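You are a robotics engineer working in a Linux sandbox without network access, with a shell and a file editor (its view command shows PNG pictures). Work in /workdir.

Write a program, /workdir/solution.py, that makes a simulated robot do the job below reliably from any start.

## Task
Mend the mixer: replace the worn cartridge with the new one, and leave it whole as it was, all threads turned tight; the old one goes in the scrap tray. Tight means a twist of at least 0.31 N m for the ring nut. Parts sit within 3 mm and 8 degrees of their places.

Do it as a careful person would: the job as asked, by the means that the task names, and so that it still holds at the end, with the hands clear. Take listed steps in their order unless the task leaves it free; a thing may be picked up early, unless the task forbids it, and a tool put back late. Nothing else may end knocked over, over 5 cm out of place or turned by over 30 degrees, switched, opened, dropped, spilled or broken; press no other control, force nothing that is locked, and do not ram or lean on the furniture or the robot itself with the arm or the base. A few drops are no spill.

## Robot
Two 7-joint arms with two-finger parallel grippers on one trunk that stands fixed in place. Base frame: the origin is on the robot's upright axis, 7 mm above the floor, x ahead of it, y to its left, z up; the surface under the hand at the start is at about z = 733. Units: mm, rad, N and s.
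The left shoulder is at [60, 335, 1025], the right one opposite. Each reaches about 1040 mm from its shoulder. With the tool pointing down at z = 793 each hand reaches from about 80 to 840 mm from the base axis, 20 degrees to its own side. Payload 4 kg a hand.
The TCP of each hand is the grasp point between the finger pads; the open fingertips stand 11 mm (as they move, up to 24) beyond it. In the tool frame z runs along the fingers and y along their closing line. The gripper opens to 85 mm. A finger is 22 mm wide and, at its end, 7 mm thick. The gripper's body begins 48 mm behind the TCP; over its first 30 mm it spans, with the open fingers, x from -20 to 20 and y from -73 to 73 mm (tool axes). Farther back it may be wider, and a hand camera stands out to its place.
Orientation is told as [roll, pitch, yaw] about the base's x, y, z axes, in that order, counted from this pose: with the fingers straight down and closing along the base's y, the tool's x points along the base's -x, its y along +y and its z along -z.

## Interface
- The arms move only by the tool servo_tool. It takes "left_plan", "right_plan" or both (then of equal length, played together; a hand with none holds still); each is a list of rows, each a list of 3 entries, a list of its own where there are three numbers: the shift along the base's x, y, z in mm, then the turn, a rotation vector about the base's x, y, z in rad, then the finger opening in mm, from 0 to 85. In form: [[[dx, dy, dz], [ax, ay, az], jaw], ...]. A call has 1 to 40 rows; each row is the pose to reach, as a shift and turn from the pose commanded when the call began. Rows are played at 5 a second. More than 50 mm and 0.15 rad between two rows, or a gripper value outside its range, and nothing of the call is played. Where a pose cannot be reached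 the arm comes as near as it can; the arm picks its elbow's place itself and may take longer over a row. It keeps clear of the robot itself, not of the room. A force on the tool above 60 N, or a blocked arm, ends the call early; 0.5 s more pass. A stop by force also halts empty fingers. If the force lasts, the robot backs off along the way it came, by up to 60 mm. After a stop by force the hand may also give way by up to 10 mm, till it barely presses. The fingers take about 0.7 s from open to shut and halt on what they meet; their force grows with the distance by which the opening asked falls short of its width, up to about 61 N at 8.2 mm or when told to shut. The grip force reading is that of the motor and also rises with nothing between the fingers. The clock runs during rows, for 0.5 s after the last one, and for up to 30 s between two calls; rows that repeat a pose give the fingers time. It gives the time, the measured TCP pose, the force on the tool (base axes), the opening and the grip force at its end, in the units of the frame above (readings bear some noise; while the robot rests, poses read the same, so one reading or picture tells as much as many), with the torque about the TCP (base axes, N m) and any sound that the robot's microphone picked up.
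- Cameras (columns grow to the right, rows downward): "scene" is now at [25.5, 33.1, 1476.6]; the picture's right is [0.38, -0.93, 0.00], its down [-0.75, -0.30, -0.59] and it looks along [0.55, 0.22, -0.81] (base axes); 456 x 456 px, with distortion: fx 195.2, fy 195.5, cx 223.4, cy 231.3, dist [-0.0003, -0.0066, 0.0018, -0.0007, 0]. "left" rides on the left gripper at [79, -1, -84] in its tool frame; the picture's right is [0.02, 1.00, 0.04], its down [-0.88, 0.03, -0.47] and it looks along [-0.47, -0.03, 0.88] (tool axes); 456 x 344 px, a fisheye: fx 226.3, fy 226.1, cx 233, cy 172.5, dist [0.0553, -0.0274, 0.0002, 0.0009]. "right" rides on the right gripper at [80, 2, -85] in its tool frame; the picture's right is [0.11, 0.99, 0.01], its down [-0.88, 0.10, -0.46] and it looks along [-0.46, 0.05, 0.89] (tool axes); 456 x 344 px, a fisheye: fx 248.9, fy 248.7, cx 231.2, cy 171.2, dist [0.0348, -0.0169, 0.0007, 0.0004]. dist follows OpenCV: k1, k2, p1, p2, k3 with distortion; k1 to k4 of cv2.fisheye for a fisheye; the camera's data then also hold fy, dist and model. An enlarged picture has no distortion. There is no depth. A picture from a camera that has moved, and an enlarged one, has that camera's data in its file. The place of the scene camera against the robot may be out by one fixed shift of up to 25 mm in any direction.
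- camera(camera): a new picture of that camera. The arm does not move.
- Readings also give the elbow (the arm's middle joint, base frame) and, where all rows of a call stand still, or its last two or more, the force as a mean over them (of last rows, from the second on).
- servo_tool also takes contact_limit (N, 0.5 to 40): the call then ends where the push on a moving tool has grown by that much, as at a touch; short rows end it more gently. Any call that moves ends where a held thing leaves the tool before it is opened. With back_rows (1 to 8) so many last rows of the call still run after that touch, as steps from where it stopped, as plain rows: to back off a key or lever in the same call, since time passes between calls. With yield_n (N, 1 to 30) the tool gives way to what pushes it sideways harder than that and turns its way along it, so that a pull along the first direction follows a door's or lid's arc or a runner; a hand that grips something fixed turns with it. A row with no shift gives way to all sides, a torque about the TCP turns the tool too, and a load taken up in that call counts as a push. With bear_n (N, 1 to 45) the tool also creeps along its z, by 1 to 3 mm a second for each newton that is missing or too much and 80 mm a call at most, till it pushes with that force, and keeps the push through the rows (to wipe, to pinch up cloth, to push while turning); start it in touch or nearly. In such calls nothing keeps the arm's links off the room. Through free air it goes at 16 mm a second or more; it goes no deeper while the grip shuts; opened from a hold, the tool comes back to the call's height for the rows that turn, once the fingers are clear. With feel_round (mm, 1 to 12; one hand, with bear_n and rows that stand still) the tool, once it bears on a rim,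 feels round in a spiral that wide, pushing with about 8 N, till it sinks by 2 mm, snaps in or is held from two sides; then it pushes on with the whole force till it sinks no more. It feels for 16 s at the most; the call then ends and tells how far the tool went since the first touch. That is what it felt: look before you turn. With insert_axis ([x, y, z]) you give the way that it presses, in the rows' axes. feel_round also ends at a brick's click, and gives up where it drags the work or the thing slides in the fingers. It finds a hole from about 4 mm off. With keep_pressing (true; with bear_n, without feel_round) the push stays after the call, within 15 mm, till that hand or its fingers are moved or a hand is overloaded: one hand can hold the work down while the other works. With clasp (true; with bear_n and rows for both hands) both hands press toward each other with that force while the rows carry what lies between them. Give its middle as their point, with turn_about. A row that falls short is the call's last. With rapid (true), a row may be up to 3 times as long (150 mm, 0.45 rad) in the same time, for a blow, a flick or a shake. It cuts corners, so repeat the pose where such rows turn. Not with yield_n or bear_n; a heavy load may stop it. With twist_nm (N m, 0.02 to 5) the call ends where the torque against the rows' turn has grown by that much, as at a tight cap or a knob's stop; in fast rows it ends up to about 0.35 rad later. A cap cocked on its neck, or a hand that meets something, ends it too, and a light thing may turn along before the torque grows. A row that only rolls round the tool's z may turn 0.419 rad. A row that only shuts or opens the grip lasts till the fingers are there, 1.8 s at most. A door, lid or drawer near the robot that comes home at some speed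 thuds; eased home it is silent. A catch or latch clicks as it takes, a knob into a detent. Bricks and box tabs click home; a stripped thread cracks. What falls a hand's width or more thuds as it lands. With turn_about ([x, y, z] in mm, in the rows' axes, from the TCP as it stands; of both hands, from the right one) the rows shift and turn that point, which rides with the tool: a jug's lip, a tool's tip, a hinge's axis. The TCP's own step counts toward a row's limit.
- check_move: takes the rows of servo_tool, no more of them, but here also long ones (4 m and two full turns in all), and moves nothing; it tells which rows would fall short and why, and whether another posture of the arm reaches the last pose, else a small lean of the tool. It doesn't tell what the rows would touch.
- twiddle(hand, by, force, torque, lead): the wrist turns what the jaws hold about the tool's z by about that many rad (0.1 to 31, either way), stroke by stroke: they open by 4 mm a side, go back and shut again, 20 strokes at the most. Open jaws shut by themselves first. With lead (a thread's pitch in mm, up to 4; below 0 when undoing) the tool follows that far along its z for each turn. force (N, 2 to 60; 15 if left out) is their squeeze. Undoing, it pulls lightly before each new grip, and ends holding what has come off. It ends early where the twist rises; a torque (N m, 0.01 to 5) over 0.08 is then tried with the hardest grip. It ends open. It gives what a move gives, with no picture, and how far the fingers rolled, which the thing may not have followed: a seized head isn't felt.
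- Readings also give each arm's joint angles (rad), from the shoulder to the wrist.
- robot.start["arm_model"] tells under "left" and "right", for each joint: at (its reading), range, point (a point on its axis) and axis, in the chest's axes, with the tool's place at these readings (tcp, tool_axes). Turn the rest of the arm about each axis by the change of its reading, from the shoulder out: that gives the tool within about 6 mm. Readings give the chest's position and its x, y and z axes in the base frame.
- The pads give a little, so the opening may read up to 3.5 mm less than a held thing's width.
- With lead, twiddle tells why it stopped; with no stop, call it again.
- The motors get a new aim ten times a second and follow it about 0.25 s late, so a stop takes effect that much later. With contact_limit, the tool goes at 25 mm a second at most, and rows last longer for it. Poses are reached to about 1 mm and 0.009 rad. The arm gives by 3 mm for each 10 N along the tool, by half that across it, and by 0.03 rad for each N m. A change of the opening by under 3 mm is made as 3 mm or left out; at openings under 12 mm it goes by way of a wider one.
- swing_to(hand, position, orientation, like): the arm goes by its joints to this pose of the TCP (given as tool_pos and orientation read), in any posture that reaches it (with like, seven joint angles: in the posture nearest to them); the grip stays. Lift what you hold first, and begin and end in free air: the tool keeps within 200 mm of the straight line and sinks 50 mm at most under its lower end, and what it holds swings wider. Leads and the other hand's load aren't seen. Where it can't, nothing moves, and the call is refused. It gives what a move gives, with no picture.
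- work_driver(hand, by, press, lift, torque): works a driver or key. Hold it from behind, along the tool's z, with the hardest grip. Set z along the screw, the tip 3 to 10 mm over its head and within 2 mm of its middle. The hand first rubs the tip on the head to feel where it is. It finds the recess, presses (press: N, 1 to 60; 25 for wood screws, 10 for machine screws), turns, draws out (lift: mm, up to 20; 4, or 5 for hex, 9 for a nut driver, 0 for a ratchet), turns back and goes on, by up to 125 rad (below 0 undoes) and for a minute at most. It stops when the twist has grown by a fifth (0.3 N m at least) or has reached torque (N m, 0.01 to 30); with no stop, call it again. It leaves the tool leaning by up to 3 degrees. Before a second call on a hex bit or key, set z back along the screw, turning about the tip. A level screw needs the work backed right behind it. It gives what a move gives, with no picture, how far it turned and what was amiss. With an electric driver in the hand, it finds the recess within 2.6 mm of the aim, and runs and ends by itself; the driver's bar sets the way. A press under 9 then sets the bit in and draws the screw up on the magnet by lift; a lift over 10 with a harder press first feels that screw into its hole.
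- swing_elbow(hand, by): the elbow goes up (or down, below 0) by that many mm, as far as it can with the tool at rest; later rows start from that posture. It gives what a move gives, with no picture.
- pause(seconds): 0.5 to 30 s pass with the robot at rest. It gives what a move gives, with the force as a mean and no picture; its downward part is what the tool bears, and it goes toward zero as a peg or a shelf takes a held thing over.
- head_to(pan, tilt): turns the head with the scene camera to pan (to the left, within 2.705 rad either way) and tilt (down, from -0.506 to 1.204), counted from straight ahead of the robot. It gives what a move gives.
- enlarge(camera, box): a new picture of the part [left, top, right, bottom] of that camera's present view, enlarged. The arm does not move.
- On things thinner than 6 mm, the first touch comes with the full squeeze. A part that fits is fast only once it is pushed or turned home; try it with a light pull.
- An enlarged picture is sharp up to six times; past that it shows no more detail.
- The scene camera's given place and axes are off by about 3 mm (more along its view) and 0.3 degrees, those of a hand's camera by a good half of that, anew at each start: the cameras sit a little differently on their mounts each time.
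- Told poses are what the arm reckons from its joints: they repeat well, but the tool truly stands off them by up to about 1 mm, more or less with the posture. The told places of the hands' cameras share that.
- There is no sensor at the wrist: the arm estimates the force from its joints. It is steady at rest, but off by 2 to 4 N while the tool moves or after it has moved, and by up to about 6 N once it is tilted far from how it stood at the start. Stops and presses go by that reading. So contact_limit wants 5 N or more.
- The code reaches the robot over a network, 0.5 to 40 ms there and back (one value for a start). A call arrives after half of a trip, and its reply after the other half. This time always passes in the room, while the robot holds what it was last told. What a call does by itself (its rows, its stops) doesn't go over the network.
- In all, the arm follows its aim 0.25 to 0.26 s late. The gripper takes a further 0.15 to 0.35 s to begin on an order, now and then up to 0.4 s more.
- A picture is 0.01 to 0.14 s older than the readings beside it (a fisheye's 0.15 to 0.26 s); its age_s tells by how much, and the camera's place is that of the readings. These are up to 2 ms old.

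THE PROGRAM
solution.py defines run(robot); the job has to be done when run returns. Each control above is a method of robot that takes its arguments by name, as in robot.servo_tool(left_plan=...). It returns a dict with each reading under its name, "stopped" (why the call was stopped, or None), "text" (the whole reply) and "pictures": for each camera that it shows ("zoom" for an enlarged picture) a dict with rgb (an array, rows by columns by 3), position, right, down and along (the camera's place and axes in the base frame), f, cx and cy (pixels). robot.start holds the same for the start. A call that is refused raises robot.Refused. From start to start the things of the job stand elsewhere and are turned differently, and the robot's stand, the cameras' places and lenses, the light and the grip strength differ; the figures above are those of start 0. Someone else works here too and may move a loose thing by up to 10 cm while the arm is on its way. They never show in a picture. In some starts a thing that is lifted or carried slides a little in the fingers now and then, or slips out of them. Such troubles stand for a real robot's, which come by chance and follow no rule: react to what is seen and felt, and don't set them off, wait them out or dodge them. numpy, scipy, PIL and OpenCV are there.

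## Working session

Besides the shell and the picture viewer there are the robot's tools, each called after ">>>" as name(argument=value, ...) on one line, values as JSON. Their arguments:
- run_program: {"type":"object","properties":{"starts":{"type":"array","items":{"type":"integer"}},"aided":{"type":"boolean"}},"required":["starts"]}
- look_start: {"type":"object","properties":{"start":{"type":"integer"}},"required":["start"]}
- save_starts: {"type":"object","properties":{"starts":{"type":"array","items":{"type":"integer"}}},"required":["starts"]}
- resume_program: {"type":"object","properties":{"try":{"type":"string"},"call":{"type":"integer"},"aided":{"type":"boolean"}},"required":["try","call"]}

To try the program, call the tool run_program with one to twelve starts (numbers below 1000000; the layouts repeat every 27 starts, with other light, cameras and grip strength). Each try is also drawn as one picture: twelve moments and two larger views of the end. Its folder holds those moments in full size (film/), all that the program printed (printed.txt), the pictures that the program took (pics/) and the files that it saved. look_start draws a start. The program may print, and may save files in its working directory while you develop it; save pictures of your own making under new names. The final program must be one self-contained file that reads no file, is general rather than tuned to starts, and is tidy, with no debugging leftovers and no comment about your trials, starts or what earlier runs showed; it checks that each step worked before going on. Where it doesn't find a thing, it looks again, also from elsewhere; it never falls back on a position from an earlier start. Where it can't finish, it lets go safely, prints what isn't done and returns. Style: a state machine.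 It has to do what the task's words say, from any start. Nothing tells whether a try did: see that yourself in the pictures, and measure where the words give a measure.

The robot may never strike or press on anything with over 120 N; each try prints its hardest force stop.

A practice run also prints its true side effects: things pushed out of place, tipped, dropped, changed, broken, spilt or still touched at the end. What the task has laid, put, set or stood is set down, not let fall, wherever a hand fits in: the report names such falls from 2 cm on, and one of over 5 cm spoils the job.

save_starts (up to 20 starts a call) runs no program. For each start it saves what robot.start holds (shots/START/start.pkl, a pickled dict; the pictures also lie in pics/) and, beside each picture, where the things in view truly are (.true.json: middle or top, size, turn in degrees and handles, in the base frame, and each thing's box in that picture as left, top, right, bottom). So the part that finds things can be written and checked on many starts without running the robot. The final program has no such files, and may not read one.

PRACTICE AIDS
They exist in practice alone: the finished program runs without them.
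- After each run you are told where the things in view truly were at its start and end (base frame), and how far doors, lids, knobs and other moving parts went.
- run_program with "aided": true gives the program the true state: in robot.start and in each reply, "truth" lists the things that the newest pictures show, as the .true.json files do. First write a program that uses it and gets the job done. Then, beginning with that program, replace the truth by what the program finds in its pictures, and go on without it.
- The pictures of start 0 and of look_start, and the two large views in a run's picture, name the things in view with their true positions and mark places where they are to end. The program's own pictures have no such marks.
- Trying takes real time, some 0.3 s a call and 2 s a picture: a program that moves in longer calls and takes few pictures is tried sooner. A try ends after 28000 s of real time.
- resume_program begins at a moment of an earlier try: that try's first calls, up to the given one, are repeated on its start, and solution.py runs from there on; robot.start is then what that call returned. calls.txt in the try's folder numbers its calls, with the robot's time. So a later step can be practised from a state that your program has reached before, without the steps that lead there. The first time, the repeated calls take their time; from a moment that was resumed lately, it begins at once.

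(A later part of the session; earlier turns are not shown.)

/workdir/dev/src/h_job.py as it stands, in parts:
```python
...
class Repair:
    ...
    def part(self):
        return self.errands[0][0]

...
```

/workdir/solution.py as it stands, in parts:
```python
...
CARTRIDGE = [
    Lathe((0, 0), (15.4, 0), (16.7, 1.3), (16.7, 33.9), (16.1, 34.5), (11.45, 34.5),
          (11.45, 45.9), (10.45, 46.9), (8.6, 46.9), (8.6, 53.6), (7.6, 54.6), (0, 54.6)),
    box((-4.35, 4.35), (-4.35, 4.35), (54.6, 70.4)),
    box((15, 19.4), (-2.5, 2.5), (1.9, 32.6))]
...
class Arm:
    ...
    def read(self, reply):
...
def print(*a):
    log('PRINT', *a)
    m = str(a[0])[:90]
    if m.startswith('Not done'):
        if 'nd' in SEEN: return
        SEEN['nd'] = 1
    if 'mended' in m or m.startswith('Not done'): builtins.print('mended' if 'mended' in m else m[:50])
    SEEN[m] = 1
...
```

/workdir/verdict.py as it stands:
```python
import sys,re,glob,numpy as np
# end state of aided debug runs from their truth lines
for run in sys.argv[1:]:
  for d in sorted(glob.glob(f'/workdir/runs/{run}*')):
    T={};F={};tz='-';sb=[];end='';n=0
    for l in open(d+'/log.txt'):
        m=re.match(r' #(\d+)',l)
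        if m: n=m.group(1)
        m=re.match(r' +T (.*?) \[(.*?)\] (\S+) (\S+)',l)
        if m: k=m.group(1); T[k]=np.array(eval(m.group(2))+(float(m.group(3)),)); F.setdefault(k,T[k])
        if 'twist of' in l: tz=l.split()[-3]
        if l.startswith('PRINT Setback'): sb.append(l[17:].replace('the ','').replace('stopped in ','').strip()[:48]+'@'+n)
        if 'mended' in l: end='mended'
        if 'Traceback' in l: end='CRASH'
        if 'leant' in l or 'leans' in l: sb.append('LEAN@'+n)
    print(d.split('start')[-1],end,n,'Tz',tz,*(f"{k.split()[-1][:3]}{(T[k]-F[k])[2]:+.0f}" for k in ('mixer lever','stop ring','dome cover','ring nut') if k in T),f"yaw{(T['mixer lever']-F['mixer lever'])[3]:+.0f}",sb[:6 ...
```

```bash
cd /workdir; sed -i 's/eval(m.group(2))+/tuple(eval(m.group(2)))+/' verdict.py; python verdict.py 041; cp -r dev/src dev/src_041; cat dev/src/b_view.py
```

```text
189 mended 359 Tz 0.60 lev+1 rin+0 cov+0 nut+0 yaw+0 
190 mended 451 Tz 0.61 lev+0 rin+0 cov+0 nut+0 yaw+0 ['PICK_UP: ring nut is not seen where it should be@278']
191 mended 437 Tz 0.63 lev+0 rin+0 cov+0 nut+0 yaw-1 ['FIT: row 6 (left hand): held thing left tool; co@386']
192 mended 395 Tz 0.69 lev+1 rin+0 cov+0 nut+0 yaw+0 
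193 mended 389 Tz 0.64 lev+0 rin+0 cov+0 nut+0 yaw+0 
194 mended 454 Tz 0.74 lev+0 rin+0 cov+0 nut+0 yaw+0 ['FIT: row 4 (left hand): held thing left tool; co@203', 'FIT: row 7 (left hand): held thing left tool; co@407']
195 mended 423 Tz 0.77 lev+0 rin+0 cov+0 nut+0 yaw+0 
196 mended 395 Tz 0.67 lev+0 rin+0 cov+0 nut+0 yaw+0 
197 mended 435 Tz 0.63 lev+0 rin+0 cov+0 nut+0 yaw+0 
198 mended 365 Tz 0.61 lev+0 rin+0 cov+0 nut+0 yaw-1 
199 mended 411 Tz 0.61 lev+0 rin+0 cov+0 nut+0 yaw-1 ['PICK_UP: ring nut is not seen where it should be@236']
200 mended 434 Tz 0.63 lev+0 rin+0 cov+0 nut+0 yaw+0 ['PICK_UP: ring nut is not seen where it should be@264']
# ---------------------------------------------------------------- pictures

class View:
    """A picture with its camera's place and lens."""

    BINS = 12

    def __init__(self, picture, correction=np.eye(4), screens=()):
        self.rgb = np.asarray(picture["rgb"], np.float32)
        self.size = np.array(self.rgb.shape[1::-1])
        axes = np.column_stack([picture[key] for key in ("right", "down", "along")])
        self.pose = frame(axes, picture["position"]) @ correction
        self.focal = np.array([picture["f"], picture.get("fy", picture["f"])])
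        self.centre = np.array([picture["cx"], picture["cy"]])
        self.dist, self.fisheye = picture.get("dist"), picture.get("model") == "fisheye"
        self.screens = list(screens)        # bodies that ride with the camera and hide things
        self.table = self.main_colour()

    @property
    def eye(self):
        return self.pose[:3, 3]

    def project(self, points, pose=None):
        x, y, z = np.moveaxis(apply(inv(self.pose if pose is None else pose), points), -1, 0)
        k = self.dist
        if self.fisheye:
            r = np.hypot(x, y) + 1e-9
            t = np.minimum(np.arctan2(r, z), 1.4)
            gain = t * (1 + k[0] * t**2 + k[1] * t**4 + k[2] * t**6 + k[3] * t**8) / r
            u, v = x * gain, y * gain
        else:
            u, v = x / np.maximum(z, 1), y / np.maximum(z, 1)
            if k is not None:
                r2 = np.minimum(u * u + v * v, 4)
                gain = 1 + k[0] * r2 + k[1] * r2**2 + k[4] * r2**3 + 2 * k[2] * v + 2 * k[3] * u
                u, v = u * gain + k[3] * r2, v * gain + k[2] * r2
        return np.stack([u, v], -1) * self.focal + self.centre

    def on_level(self, pixels, z):
        """Where the rays through these pixels of a wide view meet the level z."""
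        flat = np.ascontiguousarray((pixels - self.centre) / self.focal)
        flat = cv2.fisheye.undistortPoints(flat[None], np.eye(3), np.array(self.dist, float))[0]
        rays = np.column_stack([flat, np.ones(len(flat))]) @ self.pose[:3, :3].T
        return self.eye + rays * ((z - self.eye[2]) / np.minimum(rays[:, 2:], -0.01))

    def shows(self, pixels, border=3):
        return np.all((pixels >= border) & (pixels < self.size - 1 - border), -1)

    def lookup(self, pixels):
        """Row and column indices of the nearest pixels."""
        index = np.clip(np.rint(pixels), 0, self.size - 1).astype(int)
        return index[..., 1], index[..., 0]

    def pixels_per_mm(self, point):
        return self.focal[0] / norm(point - self.eye)

    def sample(self, mask, points):
        """Which points are in view and fall on the mask."""
        pixels = self.project(points)
        return mask[self.lookup(pixels)] & self.shows(pixels)

    def cover(self, bodies=()):
        """Mask of the pixels that the hand and these bodies take up."""
        mask = np.zeros(self.rgb.shape[:2], np.uint8)
        for body in [*self.screens, *bodies]:
            for piece in body.pieces():
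                pixels = np.rint(self.project(piece.skin())).astype(np.int32)
                cv2.fillConvexPoly(mask, cv2.convexHull(pixels), 1)
        return ndimage.binary_dilation(mask, iterations=2)

    def main_colour(self):
        """The colour of the table, which fills most of the picture beside the fingers."""
        width, height = self.size
        clear = self.rgb[:height // 2, width // 5:-width // 5] if self.fisheye else self.rgb
        redness = clear[..., 0] / (clear[..., 1] + 1)
        clear = clear[redness <= max(redness.min(), 1.5)]           # the tray does not count
        return np.median(clear[clear.sum(1) >= 0.7 * np.median(clear.sum(1))], 0)

    @cached_property
    def tones(self):
        """Red, green and blue as shares of the table's colour."""
        return np.moveaxis((cv2.GaussianBlur(self.rgb, (0, 0), 1.0) + 3) / (self.table + 3), -1, 0)

    @cached_property
    def bare(self):
        """Mask of the bare table: the largest stretch of its colour that no edge crosses."""
        plain = (self.tones.min(0) > 0.5) & (self.tones.max(0) < 1.2 * self.tones.min(0))
        place, _, nearest = self.edges
        plain[self.lookup(place[np.unique(nearest)])] = False
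        label, _ = ndimage.label(ndimage.distance_transform_edt(plain) > 7)
        largest = np.argmax(np.bincount(label.ravel(), minlength=2)[1:]) + 1
        return ndimage.distance_transform_edt(label != largest) < 7

    @cached_property
    def edges(self):
        """Sub-pixel place and weight of the edge pixels, and per direction the nearest one."""
        red, green, blue = np.moveaxis(self.rgb, -1, 0)
        planes = [cv2.GaussianBlur((red + green + blue) / 3, (0, 0), 1.3),
                  cv2.GaussianBlur((red - green) / 2.5, (0, 0), 1.8),
                  cv2.GaussianBlur((red + green - 2 * blue) / 4.5, (0, 0), 1.8)]
        gx = np.array([cv2.Sobel(plane, -1, 1, 0, scale=1 / 8) for plane in planes])
        gy = np.array([cv2.Sobel(plane, -1, 0, 1, scale=1 / 8) for plane in planes])
        xx, yy, xy = (gx * gx).sum(0), (gy * gy).sum(0), (gx * gy).sum(0)
        strength, angle = np.sqrt(xx + yy), 0.5 * np.arctan2(2 * xy, xx - yy)
        normal = np.dstack([np.cos(angle), np.sin(angle)])
        pixels = np.dstack(np.meshgrid(*map(np.arange, self.size))).astype(np.float32)
        ahead, behind = (cv2.remap(strength, pixels + side * normal, None, cv2.INTER_LINEAR)
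                         for side in (1, -1))
        floor = max(2.6 * np.median(strength), 0.6)
        ridge = (strength > floor) & (strength >= ahead) & (strength > behind)
        _, label, stats, _ = cv2.connectedComponentsWithStats(ridge.astype(np.uint8))
        ridge &= stats[label, cv2.CC_STAT_AREA] >= 8
        offset = 0.5 * (ahead - behind) / np.maximum(2 * strength - ahead - behind, 1e-6)
        place = pixels + normal * np.clip(offset, -0.5, 0.5)[..., None]
        nearest = []
        for k in range(self.BINS):
            alike = ridge & (np.abs(np.sin(angle - k * math.pi / self.BINS)) < 0.33)
            alike[0, 0] = True
            _, rank = cv2.distanceTransformWithLabels(
                (~alike).astype(np.uint8), cv2.DIST_L2, 5, labelType=cv2.DIST_LABEL_PIXEL)
            nearest.append(np.flatnonzero(alike).astype(np.int32)[rank - 1])
        weight = np.clip(strength / (4 * floor), 0.4, 1)
        return place.reshape(-1, 2), weight.ravel(), np.array(nearest)

    def match(self, pixels, normals):
        """The way from each pixel to the nearest edge with that normal, and the edge's weight."""
        place, weight, nearest = self.edges
        angle = np.arctan2(normals[..., 1], normals[..., 0])
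        direction = np.rint(angle * self.BINS / math.pi).astype(int) % self.BINS
        index = nearest[(direction, *self.lookup(pixels))]
        return place[index] - pixels, weight[index] * self.shows(pixels)
```

```bash
cd /workdir; ./build.sh final; awk 'length>100{print FILENAME": "FNR": "$0}' solution.py; python - <<'E'
import ast,re,collections
src=open('/workdir/solution.py').read(); t=ast.parse(src)
names=collections.Counter(re.findall(r'\w+',src))
for n in ast.walk(t):
    if isinstance(n,(ast.FunctionDef,ast.ClassDef)) and names[n.name]==1 and names[n.name.upper()]==0: print('unused',n.name)
    if isinstance(n,ast.alias) and names[(n.asname or n.name)]==1: print('unused import',n.name)
    if isinstance(n,ast.Attribute) and isinstance(n.ctx,ast.Store) and names[n.attr]==1: print('attr',n.attr)
    if isinstance(n,ast.Name) and isinstance(n.ctx,ast.Store) and names[n.id]==1: print('name',n.id)
for f in ast.walk(t):
    if isinstance(f,ast.FunctionDef):
        st={n.id for n in ast.walk(f) if isinstance(n,ast.Name) and isinstance(n.ctx,ast.Store)}|{a.arg for a in f.args.args}
        ld={n.id for n in ast.walk(f) if isinstance(n,ast.Name) and isinstance(n.ctx,ast.Load)}
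        u=st-ld-{'_','self'}
        if u: print(f.name,u)
import builtins
defined={n.id for n in ast.walk(t) if isinstance(n,ast.Name) and isinstance(n.ctx,ast.Store)}|{n.name for n in ast.walk(t) if isinstance(n,(ast.FunctionDef,ast.ClassDef,ast.ExceptHandler))}|{n.arg for n in ast.walk(t) if isinstance(n,ast.arg)}|{n.asname or n.name for n in ast.walk(t) if isinstance(n,ast.alias)}|set(dir(builtins))
print({n.id for n in ast.walk(t) if isinstance(n,ast.Name)}-defined)
E
cat dev/src/c_solid.py
```

```text
2073 solution.py
solution.py: 1524:     TIGHT, AMPLE = 0.36, 0.6        # twist that the ring nut must be felt to take, and that aimed at
unused __post_init__
is_black {'blue'}
edges {'eye'}
set()
# ---------------------------------------------------------------- shapes

class Lathe:
    """A solid of revolution about z, given by its (radius, height) section.

    The section's last corner lies on the axis or deep inside, and shows no rim.
    """

    CELL, PAD = 0.125, 2.0

    def __init__(self, *section):
        self.section = np.array(section, float)

    @cached_property
    def field(self):
        low = self.section.min(0) - self.PAD
        cells = np.ceil((self.section.max(0) + self.PAD - low) / self.CELL).astype(int)
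        corners = self.section - [self.PAD, 0] * (self.section[:, :1] == 0)
        inside = np.zeros(cells[::-1], np.uint8)
        cv2.fillPoly(inside, [np.rint((corners - low) / self.CELL).astype(np.int32)], 1)
        signed = ndimage.distance_transform_edt(1 - inside) - ndimage.distance_transform_edt(inside)
        return low, signed.T * self.CELL

    def distance(self, points):
        low, signed = self.field
        r = (np.hypot(points[..., 0], points[..., 1]) - low[0]) / self.CELL
        z = (points[..., 2] - low[1]) / self.CELL
        i, j = np.clip(r, 0, signed.shape[0] - 1), np.clip(z, 0, signed.shape[1] - 1)
        beyond = np.hypot(r - i, z - j) * self.CELL
        return signed[(i + 0.5).astype(int), (j + 0.5).astype(int)] + beyond

    def edges(self, eye):
        """Points and tangents of the rims, and of the side lines as they appear from the eye."""
        for r, z in filter(first, self.section[:-1]):
            points = circle(r, z, int(12 + 2 * r))
            yield points, np.cross(UP, points) / r
        for (r0, z0), (r1, z1) in zip(self.section, self.section[1:]):
            if z1 - z0 > 3 and np.hypot(*eye[:2]) > r0 + 1:
                half = math.acos(r0 / np.hypot(*eye[:2]))
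                for angle in math.atan2(eye[1], eye[0]) + np.array([-half, half]):
                    out = np.array([math.cos(angle), math.sin(angle), 0])
                    yield line(r0 * out + z0 * UP, r1 * out + z1 * UP)


class Prism:
    """A convex outline (anticlockwise) drawn out from low to high along one axis."""

    def __init__(self, outline, low, high, axis=2, sharp=True):
        self.outline, self.low, self.high = np.array(outline, float), low, high
        self.axes = np.roll(np.eye(3), 2 - axis, 0)
        self.sharp = sharp

    def distance(self, points):
        u, v, w = np.moveaxis(points @ self.axes.T, -1, 0)
        result = np.maximum(self.low - w, w - self.high)
        for a, b in zip(self.outline, np.roll(self.outline, -1, 0)):
            along = unit(b - a)
            result = np.maximum(result, (u - a[0]) * along[1] - (v - a[1]) * along[0])
        return result

    def edges(self, eye):
        following = np.roll(self.outline, -1, 0)
        (du, dv), (u, v) = (following - self.outline).T, (self.axes[:2] @ eye - self.outline).T
        facing = u * dv > v * du
        for a, b, grazed in zip(self.outline, following, facing != np.roll(facing, 1)):
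            for w in (self.low, self.high):
                yield line(np.append(a, w) @ self.axes, np.append(b, w) @ self.axes)
            if self.sharp or grazed:
                yield line(np.append(a, self.low) @ self.axes, np.append(a, self.high) @ self.axes)


class Spot:
    """A round mark on a level face."""

    def __init__(self, x, y, z, radius):
        self.centre, self.radius = np.array([x, y, z]), radius

    def distance(self, points):
        return norm(points - self.centre)

    def edges(self, eye):
        rim = circle(1, 0, 20)
        yield self.centre + self.radius * rim, np.cross(UP, rim)


def line(a, b):
    count = max(int(1.8 * math.sqrt(norm(b - a)) - 1), 0)
    points = a + np.outer((np.arange(count) + 0.5) / max(count, 1), b - a)
    return points, np.tile(unit(b - a), (count, 1))


def box(x, y, z):
    return Prism([(x[0], y[0]), (x[1], y[0]), (x[1], y[1]), (x[0], y[1])], *z)


def bar(x, y, z, radius):
    """A box whose edges along x are rounded."""
    rim = circle(radius, 0, 12)[:, :2]
    centres = np.where(rim > 0, np.array([y[1], z[1]]) - radius, np.array([y[0], z[0]]) + radius)
    return Prism(centres + rim, *x, axis=0, sharp=False)


class Body:
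    """A shape (a list of the pieces above) at a pose and a size."""

    def __init__(self, shape, pose, size=1.0):
        self.shape, self.pose, self.size = shape, pose, size

    def moved(self, motion):
        return Body(self.shape, motion @ self.pose, self.size)

    def pieces(self):
        return [Body([piece], self.pose, self.size) for piece in self.shape]

    def distance(self, points):
        local = apply(inv(self.pose), points) / self.size
        return np.min([piece.distance(local) for piece in self.shape], 0) * self.size

    def edges(self, eye):
        eye = apply(inv(self.pose), eye) / self.size
        points, tangents = zip(*(edge for piece in self.shape for edge in piece.edges(eye)))
        return (apply(self.pose, np.concatenate(points) * self.size),
                np.concatenate(tangents) @ self.pose[:3, :3].T)

    def skin(self):
        return self.edges(self.pose[:3, 3])[0]


def in_sight(points, eye, bodies):
    """Which points can be seen from the eye, by marching along their rays."""
    rays, length = unit(eye - points), norm(eye - points)
    gone, seen = np.full(len(points), 0.7), np.ones(len(points), bool)
    live = np.arange(len(points))
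    while len(live) and bodies:
        at = points[live] + rays[live] * gone[live, None]
        free = np.min([body.distance(at) for body in bodies], 0)
        seen[live] = free > -0.2
        gone[live] += np.maximum(free, 0.7 + 0.04 * gone[live])
        live = live[seen[live] & (gone[live] < length[live])]
    return seen


# ---------------------------------------------------------------- fitting shapes to pictures

class Outline:
    """The edges that some bodies show in some views, as one rigid thing with its own frame."""

    def __init__(self, views, bodies, pose, others=()):
        self.pose, self.samples = pose, []
        for view in views:
            points, tangents = map(np.concatenate, zip(*(b.edges(view.eye) for b in bodies)))
            keep = view.shows(view.project(points))
            keep[keep] = in_sight(points[keep], view.eye, [*bodies, *others, *view.screens])
            points, tangents = points[keep], tangents[keep]
            along = view.project(points + 0.1 * tangents) - view.project(points)
            scale = view.pixels_per_mm(points)
            keep = norm(along) > 0.025 * scale
            if keep.any():
                self.samples.append((view, apply(inv(pose), points[keep]),
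                                     unit(along[keep] @ [[0, -1], [1, 0]]), np.median(scale)))
        self.count = sum(len(sample[1]) for sample in self.samples)

    def support(self, tolerance=0.5, moves=np.eye(4)[None]):
        """For each move in the own frame, the share of the outline that lies on picture edges."""
        total = np.zeros(len(moves))
        poses = self.pose @ moves
        for view, points, normals, scale in self.samples:
            moved = points @ poses[:, :3, :3].transpose(0, 2, 1) + poses[:, None, :3, 3]
            pixels = view.project(moved)
            way, weight = view.match(pixels, np.broadcast_to(normals, pixels.shape))
            near = 1 - (norm(way) / max(tolerance * scale, 1.8))**2
            total += (np.sqrt(weight) * np.maximum(near, 0)).sum(1)
        return total / max(self.count, 30)

    def best_move(self, tolerance, moves):
        """The highest support among these moves, and the move that has it."""
        supports = np.concatenate([self.support(tolerance, batch) for batch
                                   in np.array_split(moves, len(moves) // 100 + 1)])
        return supports.max(), moves[supports.argmax()]

    def settle(self, spread, tolerances, prior):
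        """Least-squares shift and turn onto the edges, drawn gently toward the prior."""
        step = np.zeros(6)
        for tolerance in tolerances:
            matrix, vector = np.eye(6), (prior - step) / np.maximum(spread, 1e-9)
            for view, points, normals, scale in self.samples:
                local = apply(step_pose(step), points)
                pixels = view.project(apply(self.pose, local))
                way, weight = view.match(pixels, normals)
                limit = max(tolerance * scale, 2.0)
                weight = weight * (np.maximum(1 - (norm(way) / limit)**2, 0) / limit)**2
                motions = ([np.broadcast_to(axis, local.shape) for axis in np.eye(3)]
                           + [np.cross(axis, local - step[:3]) for axis in np.eye(3)])
                nudged = view.project(apply(self.pose, local + 1e-3 * np.array(motions)))
                slope = ((nudged - pixels) * normals).sum(-1) * 1e3 * spread[:, None]
                matrix += (slope * weight) @ slope.T
                vector += (slope * weight) @ (way * normals).sum(-1)
            step += np.linalg.solve(matrix, vector) * spread
        return step


def step_pose(step):
    return shift(*step[:3]) @ turn(*step[3:])


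def moves(x=(0,), y=(0,), z=(0,), pitch=(0,), yaw=(0,)):
    """Every combination of these shifts and turns, as poses."""
    values = grid(x, y, z, pitch, yaw)
    poses = np.tile(np.eye(4), (len(values), 1, 1))
    poses[:, :3, :3] = Rotation.from_euler("yz", values[:, 3:]).as_matrix()
    poses[:, :3, 3] = values[:, :3]
    return poses


def sightwise(view, pivot, reach):
    """Moves within this reach: close together across the line of sight, wide apart along it."""
    poses = moves(around(reach, 1.2), around(reach, 1.2), around(min(reach, 12), 4))
    eye = apply(inv(pivot), view.eye)
    poses[:, :2, 3] += poses[:, 2:3, 3] * eye[:2] / eye[2]
    return poses


class Fit:
    """The motion that lays some bodies onto the edges in the views, and how well it does.

    It starts from the best of the moves in search. The spread tells how far each of the
    three shifts and three turns may then be off; 0 fixes it. Both count in the pivot's frame.
    """

    def __init__(self, views, bodies, pivot, spread, search=None, catch=1.5, others=()):
        def outline_at(pose):
            return Outline(views, [body.moved(pose @ inv(pivot)) for body in bodies], pose, others)

        outline, gone = outline_at(pivot), np.zeros(6)
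        if search is not None:
            outline = outline_at(pivot @ outline.best_move(catch, search)[1])
        for tolerances in (np.geomspace(catch, 0.8, 8), np.geomspace(0.8, 0.4, 5)):
            step = outline.settle(np.array(spread, float), tolerances, -gone)
            outline, gone = outline_at(outline.pose @ step_pose(step)), gone + step
        self.motion, self.support = outline.pose @ inv(pivot), outline.support()[0]


def likelier(expected, other):
    """Of two (support, pose) pairs the expected one, unless the other is clearly better."""
    return other if other[0] > expected[0] + 0.04 else expected


def best_turn(views, body, others=(), tolerance=0.6):
    """The body's pose, turned about its axis to where its unround pieces fit the views best."""
    def evidence(pose):
        round_piece, *rest = Body(body.shape, pose, body.size).pieces()
        outline = Outline(views, rest, pose, [round_piece, *others])
        support, nudge = outline.best_move(tolerance, nudges)
        return support * max(outline.count, 30) - 0.3 * outline.count, pose @ nudge

    nudges = moves(yaw=around(0.1, 0.01))
    turns = [body.pose @ turn(z=angle) for angle in np.arange(0, math.tau, 0.2)]
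    return max(map(evidence, turns), key=first)[1]
```

```bash
cd /workdir && cat build.sh && awk 'length>100 {print FILENAME": "FNR": "$0}' dev/src/*.py && grep -n "slack" dev/src/*.py
```

```text
#!/bin/bash
cd /workdir; cat dev/src/*.py > solution.py; [ "$1" = final ] || cat dev/debug.py >> solution.py; python -m py_compile solution.py; wc -l solution.py
dev/src/h_job.py: 34:     TIGHT, AMPLE = 0.36, 0.6        # twist that the ring nut must be felt to take, and that aimed at
dev/src/g_plan.py:85:        slack = 0.3 if fallen and part.shape is CARTRIDGE and not end_to_end else 0.14
dev/src/g_plan.py:91:            if skew < slack and not on_handle:
```

```bash
cd /workdir && cat dev/src/h_job.py | head -420
```

```text
# ---------------------------------------------------------------- the job

class State(Enum):
    PREPARE = auto()
    SURVEY = auto()
    MEASURE = auto()
    CHOOSE = auto()
    TAKE_OFF = auto()
    UNSCREW = auto()
    PICK_UP = auto()
    LIFT = auto()
    HAND_OVER = auto()
    SEPARATE = auto()
    PARK = auto()
    SCRAP = auto()
    FIT = auto()
    SCREW = auto()
    SNAP = auto()
    WIGGLE = auto()
    LET_GO = auto()
    RECOVER = auto()
    FIND = auto()
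    INSPECT = auto()
    GIVE_UP = auto()
    WITHDRAW = auto()
    END = auto()


class Repair:
    """The state machine. Each state is the method of its name and returns the next state."""

    SETBACKS, ROUNDS = 10, 50       # borne in one errand
    PITCH = 1.5
    TIGHT, AMPLE = 0.36, 0.6        # twist that the ring nut must be felt to take, and that aimed at

    def __init__(self, robot):
        self.robot = robot
        self.arms = [Arm(robot, side) for side in ("left", "right")]
        self.bench = bench = Bench()
        self.planner = Planner(bench, self.arms)
        covers = [bench.lever, bench.ring, bench.dome, bench.nut]
        self.errands = [*((part, Place.TABLE) for part in covers), (bench.worn, Place.TRAY),
                        *((part, Place.MIXER) for part in [bench.new, *reversed(covers)])]
        self.grip = self.first_grip = None      # as it is now, and as the part was taken
        self.surveyed = False
        self.setbacks = self.rounds = 0

    def run(self):
        state = State.PREPARE
        while state is not State.END:
            try:
                state = getattr(self, state.name.lower())()
            except (Setback, self.robot.Refused) as trouble:
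                print(f"Setback in {state.name}: {trouble}")
                state = self.after_setback(state)
        for part, place in self.errands:
            print(f"Not done: putting the {part.name} {place.value} (now {part.place.value}).")
        if not self.errands:
            print("The mixer is mended and the worn cartridge is in the scrap tray.")

    def after_setback(self, state):
        self.setbacks += 1
        if state in (State.GIVE_UP, State.WITHDRAW):
            return State.WITHDRAW if state is State.GIVE_UP else State.END
        if state is State.HAND_OVER:
            return State.SEPARATE
        if self.setbacks > self.SETBACKS:
            return State.GIVE_UP
        return State.RECOVER if self.surveyed else State.SURVEY

    @property
    def part(self):
        return self.errands[0][0]

    @property
    def home(self):
        """Where the present part is to be at the end."""
        return Place.TRAY if self.part is self.bench.worn else Place.MIXER

    @property
    def span(self):
        """The radius that a picture of the present part has to take in."""
        return 80 if self.part is self.bench.lever else 50

    @property
    def other_arm(self):
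        return next(arm for arm in self.arms if arm is not self.arm)

    def errand_done(self):
        part, place = self.errands.pop(0)
        print(f"The {part.name} is {place.value}.")
        self.setbacks = self.rounds = 0
        return State.CHOOSE

    # states

    def prepare(self):
        for arm in self.arms:
            if arm.gap < 84:
                arm.set_jaw(85)
            arm.calibrate()
        for arm in self.arms:
            arm.move(tool_pose((470, arm.pose[1, 3], 1100), heading(arm.pose), 0.4))
        return State.SURVEY

    def survey(self):
        bench, views, tray_seen = self.bench, [], False
        for _, view in self.lookouts():
            views.append(view)
            if len(views) > 1 and bench.find_mixer(views):
                break
        else:
            raise Setback("the mixer is not found")
        for arm, view in self.lookouts():
            views.append(view)
            tray_seen = tray_seen or bench.find_tray(view, amid=0.4)
            if bench.new.place is Place.UNKNOWN:
                bench.find_part(bench.new, arm, view)
            if tray_seen and bench.new.place is Place.TABLE:
                overhead = islice(self.lookouts(bench.mixer[:2, 3]), 3)
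                bench.chart(views + [view for _, view in overhead])
                return State.MEASURE
        raise Setback(f"the {'new cartridge' if tray_seen else 'scrap tray'} is not found")

    def measure(self):
        self.bench.measure_mixer(self.side_views(apply(self.bench.mixer, 100 * UP), 100, 0, 90))
        self.surveyed = True
        return State.CHOOSE

    def choose(self):
        if not self.errands:
            return State.WITHDRAW
        self.rounds += 1
        if self.rounds > self.ROUNDS:
            return State.GIVE_UP
        if self.part.place is Place.MIXER:
            return State.TAKE_OFF
        if self.part.place is Place.UNKNOWN:
            return State.FIND
        if self.part.place is self.errands[0][1]:
            return self.errand_done()
        if self.part.place is Place.TABLE:
            return State.PICK_UP
        if self.errands[0][1] is Place.TABLE or not self.deliverable():
            return State.HAND_OVER if self.part.fallen and not covers_top(self.grip) else State.PARK
        return State.SCRAP if self.home is Place.TRAY else State.FIT

    def take_off(self):
        bench, part = self.bench, self.part
        arm, grip = self.planner.handling(part, Place.MIXER, part.tug)
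        self.travel(arm, shift(z=part.lift) @ bench.seat(part) @ grip, self.planner.opening(part))
        if not bench.see_mounted(part, self.mixer_view(), bench.FAIR_FIT):
            raise Setback(f"the {part.name} is not seen on the mixer")
        higher = self.setbacks % 3 * 1.5        # a part that has come up a little looks seated
        tool = upright(part.pose[:3, 3] + higher * UP, heading(part.pose)) @ grip
        self.descend(tool)
        self.take(arm, tool, part.width)
        return State.UNSCREW if part is bench.nut else State.LIFT

    def unscrew(self):
        """Turns the nut back under a light pull until it follows that pull."""
        arm, height, turned = self.arm, self.arm.aim[2, 3], 0.0
        while turned < 8 * math.tau:
            angle = self.planner.stroke(arm, 1)
            before = arm.pose[2, 3]
            if angle and arm.revolve(self.bench.mixer[:3, 3], angle, rise=4.5):
                raise Setback("the ring nut does not turn")
            if arm.pose[2, 3] - before > 2.5:
                arm.slide(shift(z=8) @ arm.aim, 3, contact_limit=Arm.TOUCH)
                if arm.pose[2, 3] - before > 9:
                    return State.LIFT
            turned += max(angle, 0.5)
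            self.regrip(-1, height + min(self.PITCH * turned / math.tau, 5))
        raise Setback("the ring nut does not come off")

    def pick_up(self):
        """Hovers and looks until the part is seen right under the hand, then takes it."""
        part = self.part
        for looks, reach in enumerate((12, 12, 6, 2)):
            arm, grip = self.planner.pick(part, self.home)
            tool = part.pose @ grip
            hover = self.planner.backed(tool, part.lift)
            if looks and close(arm.aim, hover, 8, 0.35):
                break
            self.travel(arm, hover, self.planner.opening(part))
            self.see_loose(reach)
        self.planner.tried.append(tool)
        for distance in (0.6 * part.lift, 0):
            self.descend(self.planner.backed(tool, distance))
            self.see_loose(2)
        self.take(arm, tool, part.width)
        return State.LIFT

    def lift(self):
        arm, part, start = self.arm, self.part, self.arm.aim
        goal, rise = self.planner.backed(start, part.lift), part.snug + 6
        tight = part.place is Place.MIXER and arm.slide(goal, 5, contact_limit=Arm.TOUCH)
        if tight and not (arm.pull_up(start, rise) or arm.pull_hard(start, rise)):
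            part.tug += 20
            raise Setback(f"the {part.name} sits too tight for this grip")
        arm.slide(goal, 6)
        part.place = Place.HAND
        self.feel_load()
        self.see_load(self.part_view())
        return State.CHOOSE

    def hand_over(self):
        """Rights a part that was picked up lying: the other hand takes it from its top side."""
        giver, taker, part = self.arm, self.other_arm, self.part
        pose, grip = self.planner.meeting(giver, self.grip, part)
        offer, waiting = pose @ self.grip, pose @ grip @ shift(z=-220)
        self.travel(giver, hanging(offer))
        if giver.elbow_inward > 0.2:            # the wrist would meet its end stops
            self.retire(giver)
            self.travel(giver, hanging(offer))
        giver.swing_elbow(400)                  # it sinks toward the table as the hand turns level
        giver.move(offer)
        self.follow(taker, hanging(waiting), 85)
        taker.move(waiting)
        taker.move(pose @ grip @ shift(z=-50))
        self.bench.see_part(part, taker.zoom(self.bench.centre(part), self.span), 8)
        tool = frame(pose[:3, :3], part.pose[:3, 3]) @ grip
        taker.move(tool @ shift(z=-45))
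        taker.slide(tool, 5, contact_limit=12)
        self.take(taker, tool, part.waist)
        return State.SEPARATE

    def separate(self):
        """Draws the hands apart after a hand-over, done or not, and points their fingers down."""
        empty = self.other_arm
        empty.set_jaw(85)
        level = [arm for arm in (empty, self.arm) if tilt(arm.aim) < 2]
        for arm in level:
            distance, _ = apart(empty.aim, self.arm.aim)
            arm.slide(arm.aim @ shift(z=min(distance - 200, 0)), 20)
        for arm in level:
            arm.slide(hanging(arm.aim), 20)
        self.retire(empty)
        if tilt(self.arm.aim) < 3:
            self.retire(self.arm)
        self.feel_load()
        return State.RECOVER if self.part.fallen else State.PARK

    def park(self):
        pose = self.planner.parking(self.arm, self.grip, self.part, self.home)
        self.bench.use_up(pose)
        self.set_down(pose)
        return State.CHOOSE

    def scrap(self):
        bench, part, tool = self.bench, self.part, self.destination() @ self.grip
        self.see_tray(tool)
        self.set_down(self.destination())
        self.see_tray(tool)
        if not bench.in_tray(part):
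            raise Setback(f"the {part.name} is not seen in the scrap tray")
        part.place = Place.TRAY
        return self.errand_done()

    def fit(self):
        bench, arm, part = self.bench, self.arm, self.part
        for _ in range(4):
            hover = shift(z=part.lift) @ self.destination() @ self.grip
            self.travel(arm, hover)
            view = self.mixer_view()
            if not self.see_load(view):
                raise Setback(f"the {part.name} is not seen in the fingers")
            bench.see_mixer(view)
            if not self.deliverable():
                return State.CHOOSE
            goal = self.destination() @ self.grip
            if close(shift(z=part.lift) @ goal, hover, 3, 0.1):
                break
        arm.move(shift(z=part.lift - 5) @ goal)
        arm.heard = ""
        if self.press(goal) > part.snug:
            arm.slide(arm.aim, 1, bear_n=10, feel_round=3)
            arm.aim = arm.pose
            goal[:2, 3] = arm.pose[:2, 3]
            if self.press(goal) > part.snug:
                raise Setback(f"the {part.name} catches over its seat")
        if part is bench.nut:
            return State.SCREW
        arm.bear_down(goal, part.push, goal[2, 3] - 4)
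        if part is bench.lever and arm.pose[2, 3] > goal[2, 3] + 5:
            return State.WIGGLE
        return State.SNAP if part is bench.dome and "snap" not in arm.heard else State.LET_GO

    def screw(self):
        """Runs the nut down under a light push, stroke by stroke, until it is tight."""
        arm, centre = self.arm, self.bench.mixer[:3, 3]
        home = (self.bench.seat(self.part) @ self.grip)[2, 3]
        height, turned, stops = arm.pose[2, 3], 0.0, 0
        self.part.place = Place.MIXER
        arm.slide(shift(z=-2) @ arm.aim, 2)
        while turned < 8 * math.tau:
            angle = self.planner.stroke(arm, -1)
            stopped = angle and arm.revolve(centre, angle, rise=-2, twist_nm=self.TIGHT)
            stops = stops + 1 if stopped else 0
            if (stopped or arm.twist > self.TIGHT) and (self.tighten() or stops > 3):
                return State.LET_GO
            turned += max(-angle, 0.5)
            self.regrip(1, max(height - self.PITCH * turned / math.tau, home))
        raise Setback("the ring nut does not come tight")

    def snap(self):
        """Presses the dome home with the fingertips on its top, where they cannot slip."""
        arm, size = self.arm, self.bench.size
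        top = apply(self.bench.seat(self.part), (2 * self.part.middle * size + fingertip(30)) * UP)
        tool = tool_pose(top, heading(arm.aim))
        self.release(Place.MIXER)
        arm.set_jaw(30 * size)
        arm.move(shift(z=15) @ tool)
        self.press(tool)
        arm.bear_down(tool, 50, top[2] - 8)
        if "snap" not in arm.heard and self.setbacks < 2:
            raise Setback(f"the {self.part.name} does not snap home")
        return State.LET_GO

    def wiggle(self):
        """Turns the lever either way until it sinks onto the stem: the cartridge's key has play."""
        arm, part = self.arm, self.part
        for angle in (0.05, -0.05, 0.1, -0.1):
            goal = self.bench.seat(part) @ turn(z=angle) @ self.grip
            arm.move(shift(z=part.snug + 2) @ goal)
            arm.bear_down(goal, part.push, goal[2, 3] - 4)
            if arm.pose[2, 3] < goal[2, 3] + 5:
                return State.LET_GO
        raise Setback("the lever does not go onto the stem")

    def let_go(self):
        self.release(Place.MIXER)
        if not self.bench.see_seated(self.part, self.mixer_view()):
            raise Setback(f"the {self.part.name} is not seen in its seat")
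        return self.errand_done()

    def recover(self):
        if self.part.place is Place.HAND:
            self.arm.set_jaw(self.arm.jaw)
            if self.holding() or not self.arm.resting:
                self.part.pose = self.arm.pose @ inv(self.grip)
            if self.holding():
                self.rise()
                return State.CHOOSE if self.setbacks % 3 else State.PARK
        if self.part.place is Place.MIXER and self.holding():
            self.release(Place.MIXER)
            return State.TAKE_OFF
        self.release(Place.UNKNOWN)
        return State.FIND

    def find(self):
        bench, part = self.bench, self.part
        last = bench.mixer if part.pose is None else part.pose
        if bench.at_mixer(last, 50) and self.setbacks % 4:
            arm, grip = self.planner.handling(part, Place.MIXER)
            self.travel(arm, shift(z=part.lift) @ bench.seat(part) @ grip, 85)
            if bench.see_mounted(part, self.mixer_view()):
                part.place = Place.MIXER
                return State.CHOOSE
        for arm, view in self.lookouts(last[:2, 3]):
            if bench.find_part(part, arm, view):
                return State.INSPECT
        part.pose = None
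        bench.ruled_out.clear()
        raise Setback(f"the {part.name} is not found")

    def inspect(self):
        """Makes sure, from close by, which way up a part lies that has been found again."""
        bench, footing = self.bench, self.bench.footing(self.part)
        views = self.side_views(bench.centre(self.part), 70, 30, self.span)
        if bench.see_stance(self.part, views, footing) < bench.GOOD_FIT:
            bench.ruled_out.append(footing)
            raise Setback(f"the {self.part.name} is not seen from close by")
        bench.ruled_out.clear()
        if self.home is Place.TRAY and self.setbacks > 3 and bench.in_tray(self.part):
            self.part.place = Place.TRAY        # it cannot be laid anew, but is where it belongs
            return State.CHOOSE
        return State.PICK_UP

    def give_up(self):
        """Puts a held part down: in a free place, or else on whatever is under it."""
        arm = self.arm
        if self.bench.held():
            with suppress(Setback):
                self.rise()
                self.park()
        if self.bench.held() and self.holding():
            table = shift(z=self.bench.level - arm.aim[2, 3]) @ arm.aim
            arm.slide(table, 5, contact_limit=Arm.TOUCH)
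        if arm.jaw == 0:
            self.release(Place.UNKNOWN if self.bench.held() else self.part.place)
        return State.WITHDRAW

    def withdraw(self):
        self.retire(self.other_arm)
        self.retire(self.arm)
        return State.END

    # what the states share

    def retire(self, arm):
        if not arm.resting:
            lack = self.bench.level + 375 - arm.aim[2, 3]
            if lack > 40:
                arm.move(arm.drawn_in(shift(z=lack) @ arm.aim))
            arm.rest()

    def travel(self, arm, goal, opening=None):
        """Takes this arm to the goal, with the other one out of its way."""
        self.arm = arm
        self.retire(self.other_arm)
        self.follow(arm, goal, opening)

    def follow(self, arm, goal, opening):
        """Follows a clear way to the goal, from the arm's rest if its posture does not allow it."""
        corners = [goal]
        arm.jaw = arm.jaw if opening is None else opening
        if not close(arm.aim, goal, 15, 0.3):
            corners = self.planner.route(arm, goal)
```

```bash
cd /workdir && sed -n 70,100p dev/src/g_plan.py
```

```text
    def grip(self, part, pose, yaw, lean=0.0, roll=0.0):
        """The grip with the ends of the pads on the part, from above with these angles."""
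        fallen = tilt(pose) > FALLEN
        height, width = (part.foot, part.girth) if fallen else (part.hold, part.waist)
        point = upright(apply(pose, height * self.bench.size * UP), yaw) @ turn(x=roll)
        rise = (11 - PAD_CORNER) * abs(math.sin(lean)) + 22 * abs(roll)
        rise -= 0.2 * min(width, 2 * part.radius) * math.sin(tilt(pose)) * fallen   # past its axis
        depth = fingertip(width * self.bench.size) - PAD_CORNER
        return inv(pose) @ point @ tool_pose(rise * UP, 0, lean) @ shift(z=-depth)

    def grips(self, part, pose):
        """(cost, grip) of the ways to hold the part there; cheapest is upright, facing the key."""
        fallen = tilt(pose) > FALLEN
        facing = heading(pose) if abs(pose[2, 2]) > 0.98 else math.atan2(pose[1, 2], pose[0, 2])
        end_to_end = fallen and part.girth > 3 * part.radius
        slack = 0.3 if fallen and part.shape is CARTRIDGE and not end_to_end else 0.14
        for twist, lean, roll in grid(TURNS, around(1.05, 0.15), around(0.3 * fallen, 0.15)):
            grip = self.grip(part, pose, facing + math.pi + twist, lean, roll)
            lengthwise, crosswise, axial = np.abs(grip[:3, 1])
            skew = math.hypot(lengthwise, crosswise) if end_to_end else axial
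            on_handle = part.shape is LEVER and (crosswise if fallen else lengthwise) > 0.55
            if skew < slack and not on_handle:
                relay = self.RELAY * (fallen and covers_top(grip))
                yield 0.4 * abs(twist) + 8 * (abs(lean) + skew) + 12 * abs(roll) + relay, grip

    def goals(self, part, place):
        """(cost, pose) of the ways in which the part may end up in that place."""
        if place is Place.TRAY:
            floor, stance = apply(self.bench.tray.pose, 4 * UP), self.bench.stance(part)
            return [(0.05 * abs(angle), upright(floor, angle) @ stance) for angle in TURNS]
        return [(2 * abs(angle), self.bench.seat(part) @ turn(z=angle))
```

```bash
cd /workdir && python - <<'E'
import re
p='dev/src/h_job.py'; s=open(p).read()
s=s.replace("    TIGHT, AMPLE = 0.36, 0.6        # twist that the ring nut must be felt to take, and that aimed at","    TIGHT, AMPLE = 0.36, 0.6        # twist of the ring nut: the least felt, and that aimed at")
open(p,'w').write(s)
p='dev/src/g_plan.py'; s=open(p).read()
s=s.replace("        slack = 0.3 if fallen and part.shape is CARTRIDGE and not end_to_end else 0.14\n","        # the skew that the pads put right as they shut\n        slack = 0.3 if fallen and part.shape is CARTRIDGE and not end_to_end else 0.14\n")
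open(p,'w').write(s)
E
./build.sh final; awk 'length>100' solution.py | wc -l; grep -n "open(\|truth\|imwrite\|savez\|pickle" solution.py
```

```text
2074 solution.py
0
1106:            if support > self.FAIR_FIT + clutter and self.is_open(self.footing(part)):
1111:    def is_open(self, footing):
```

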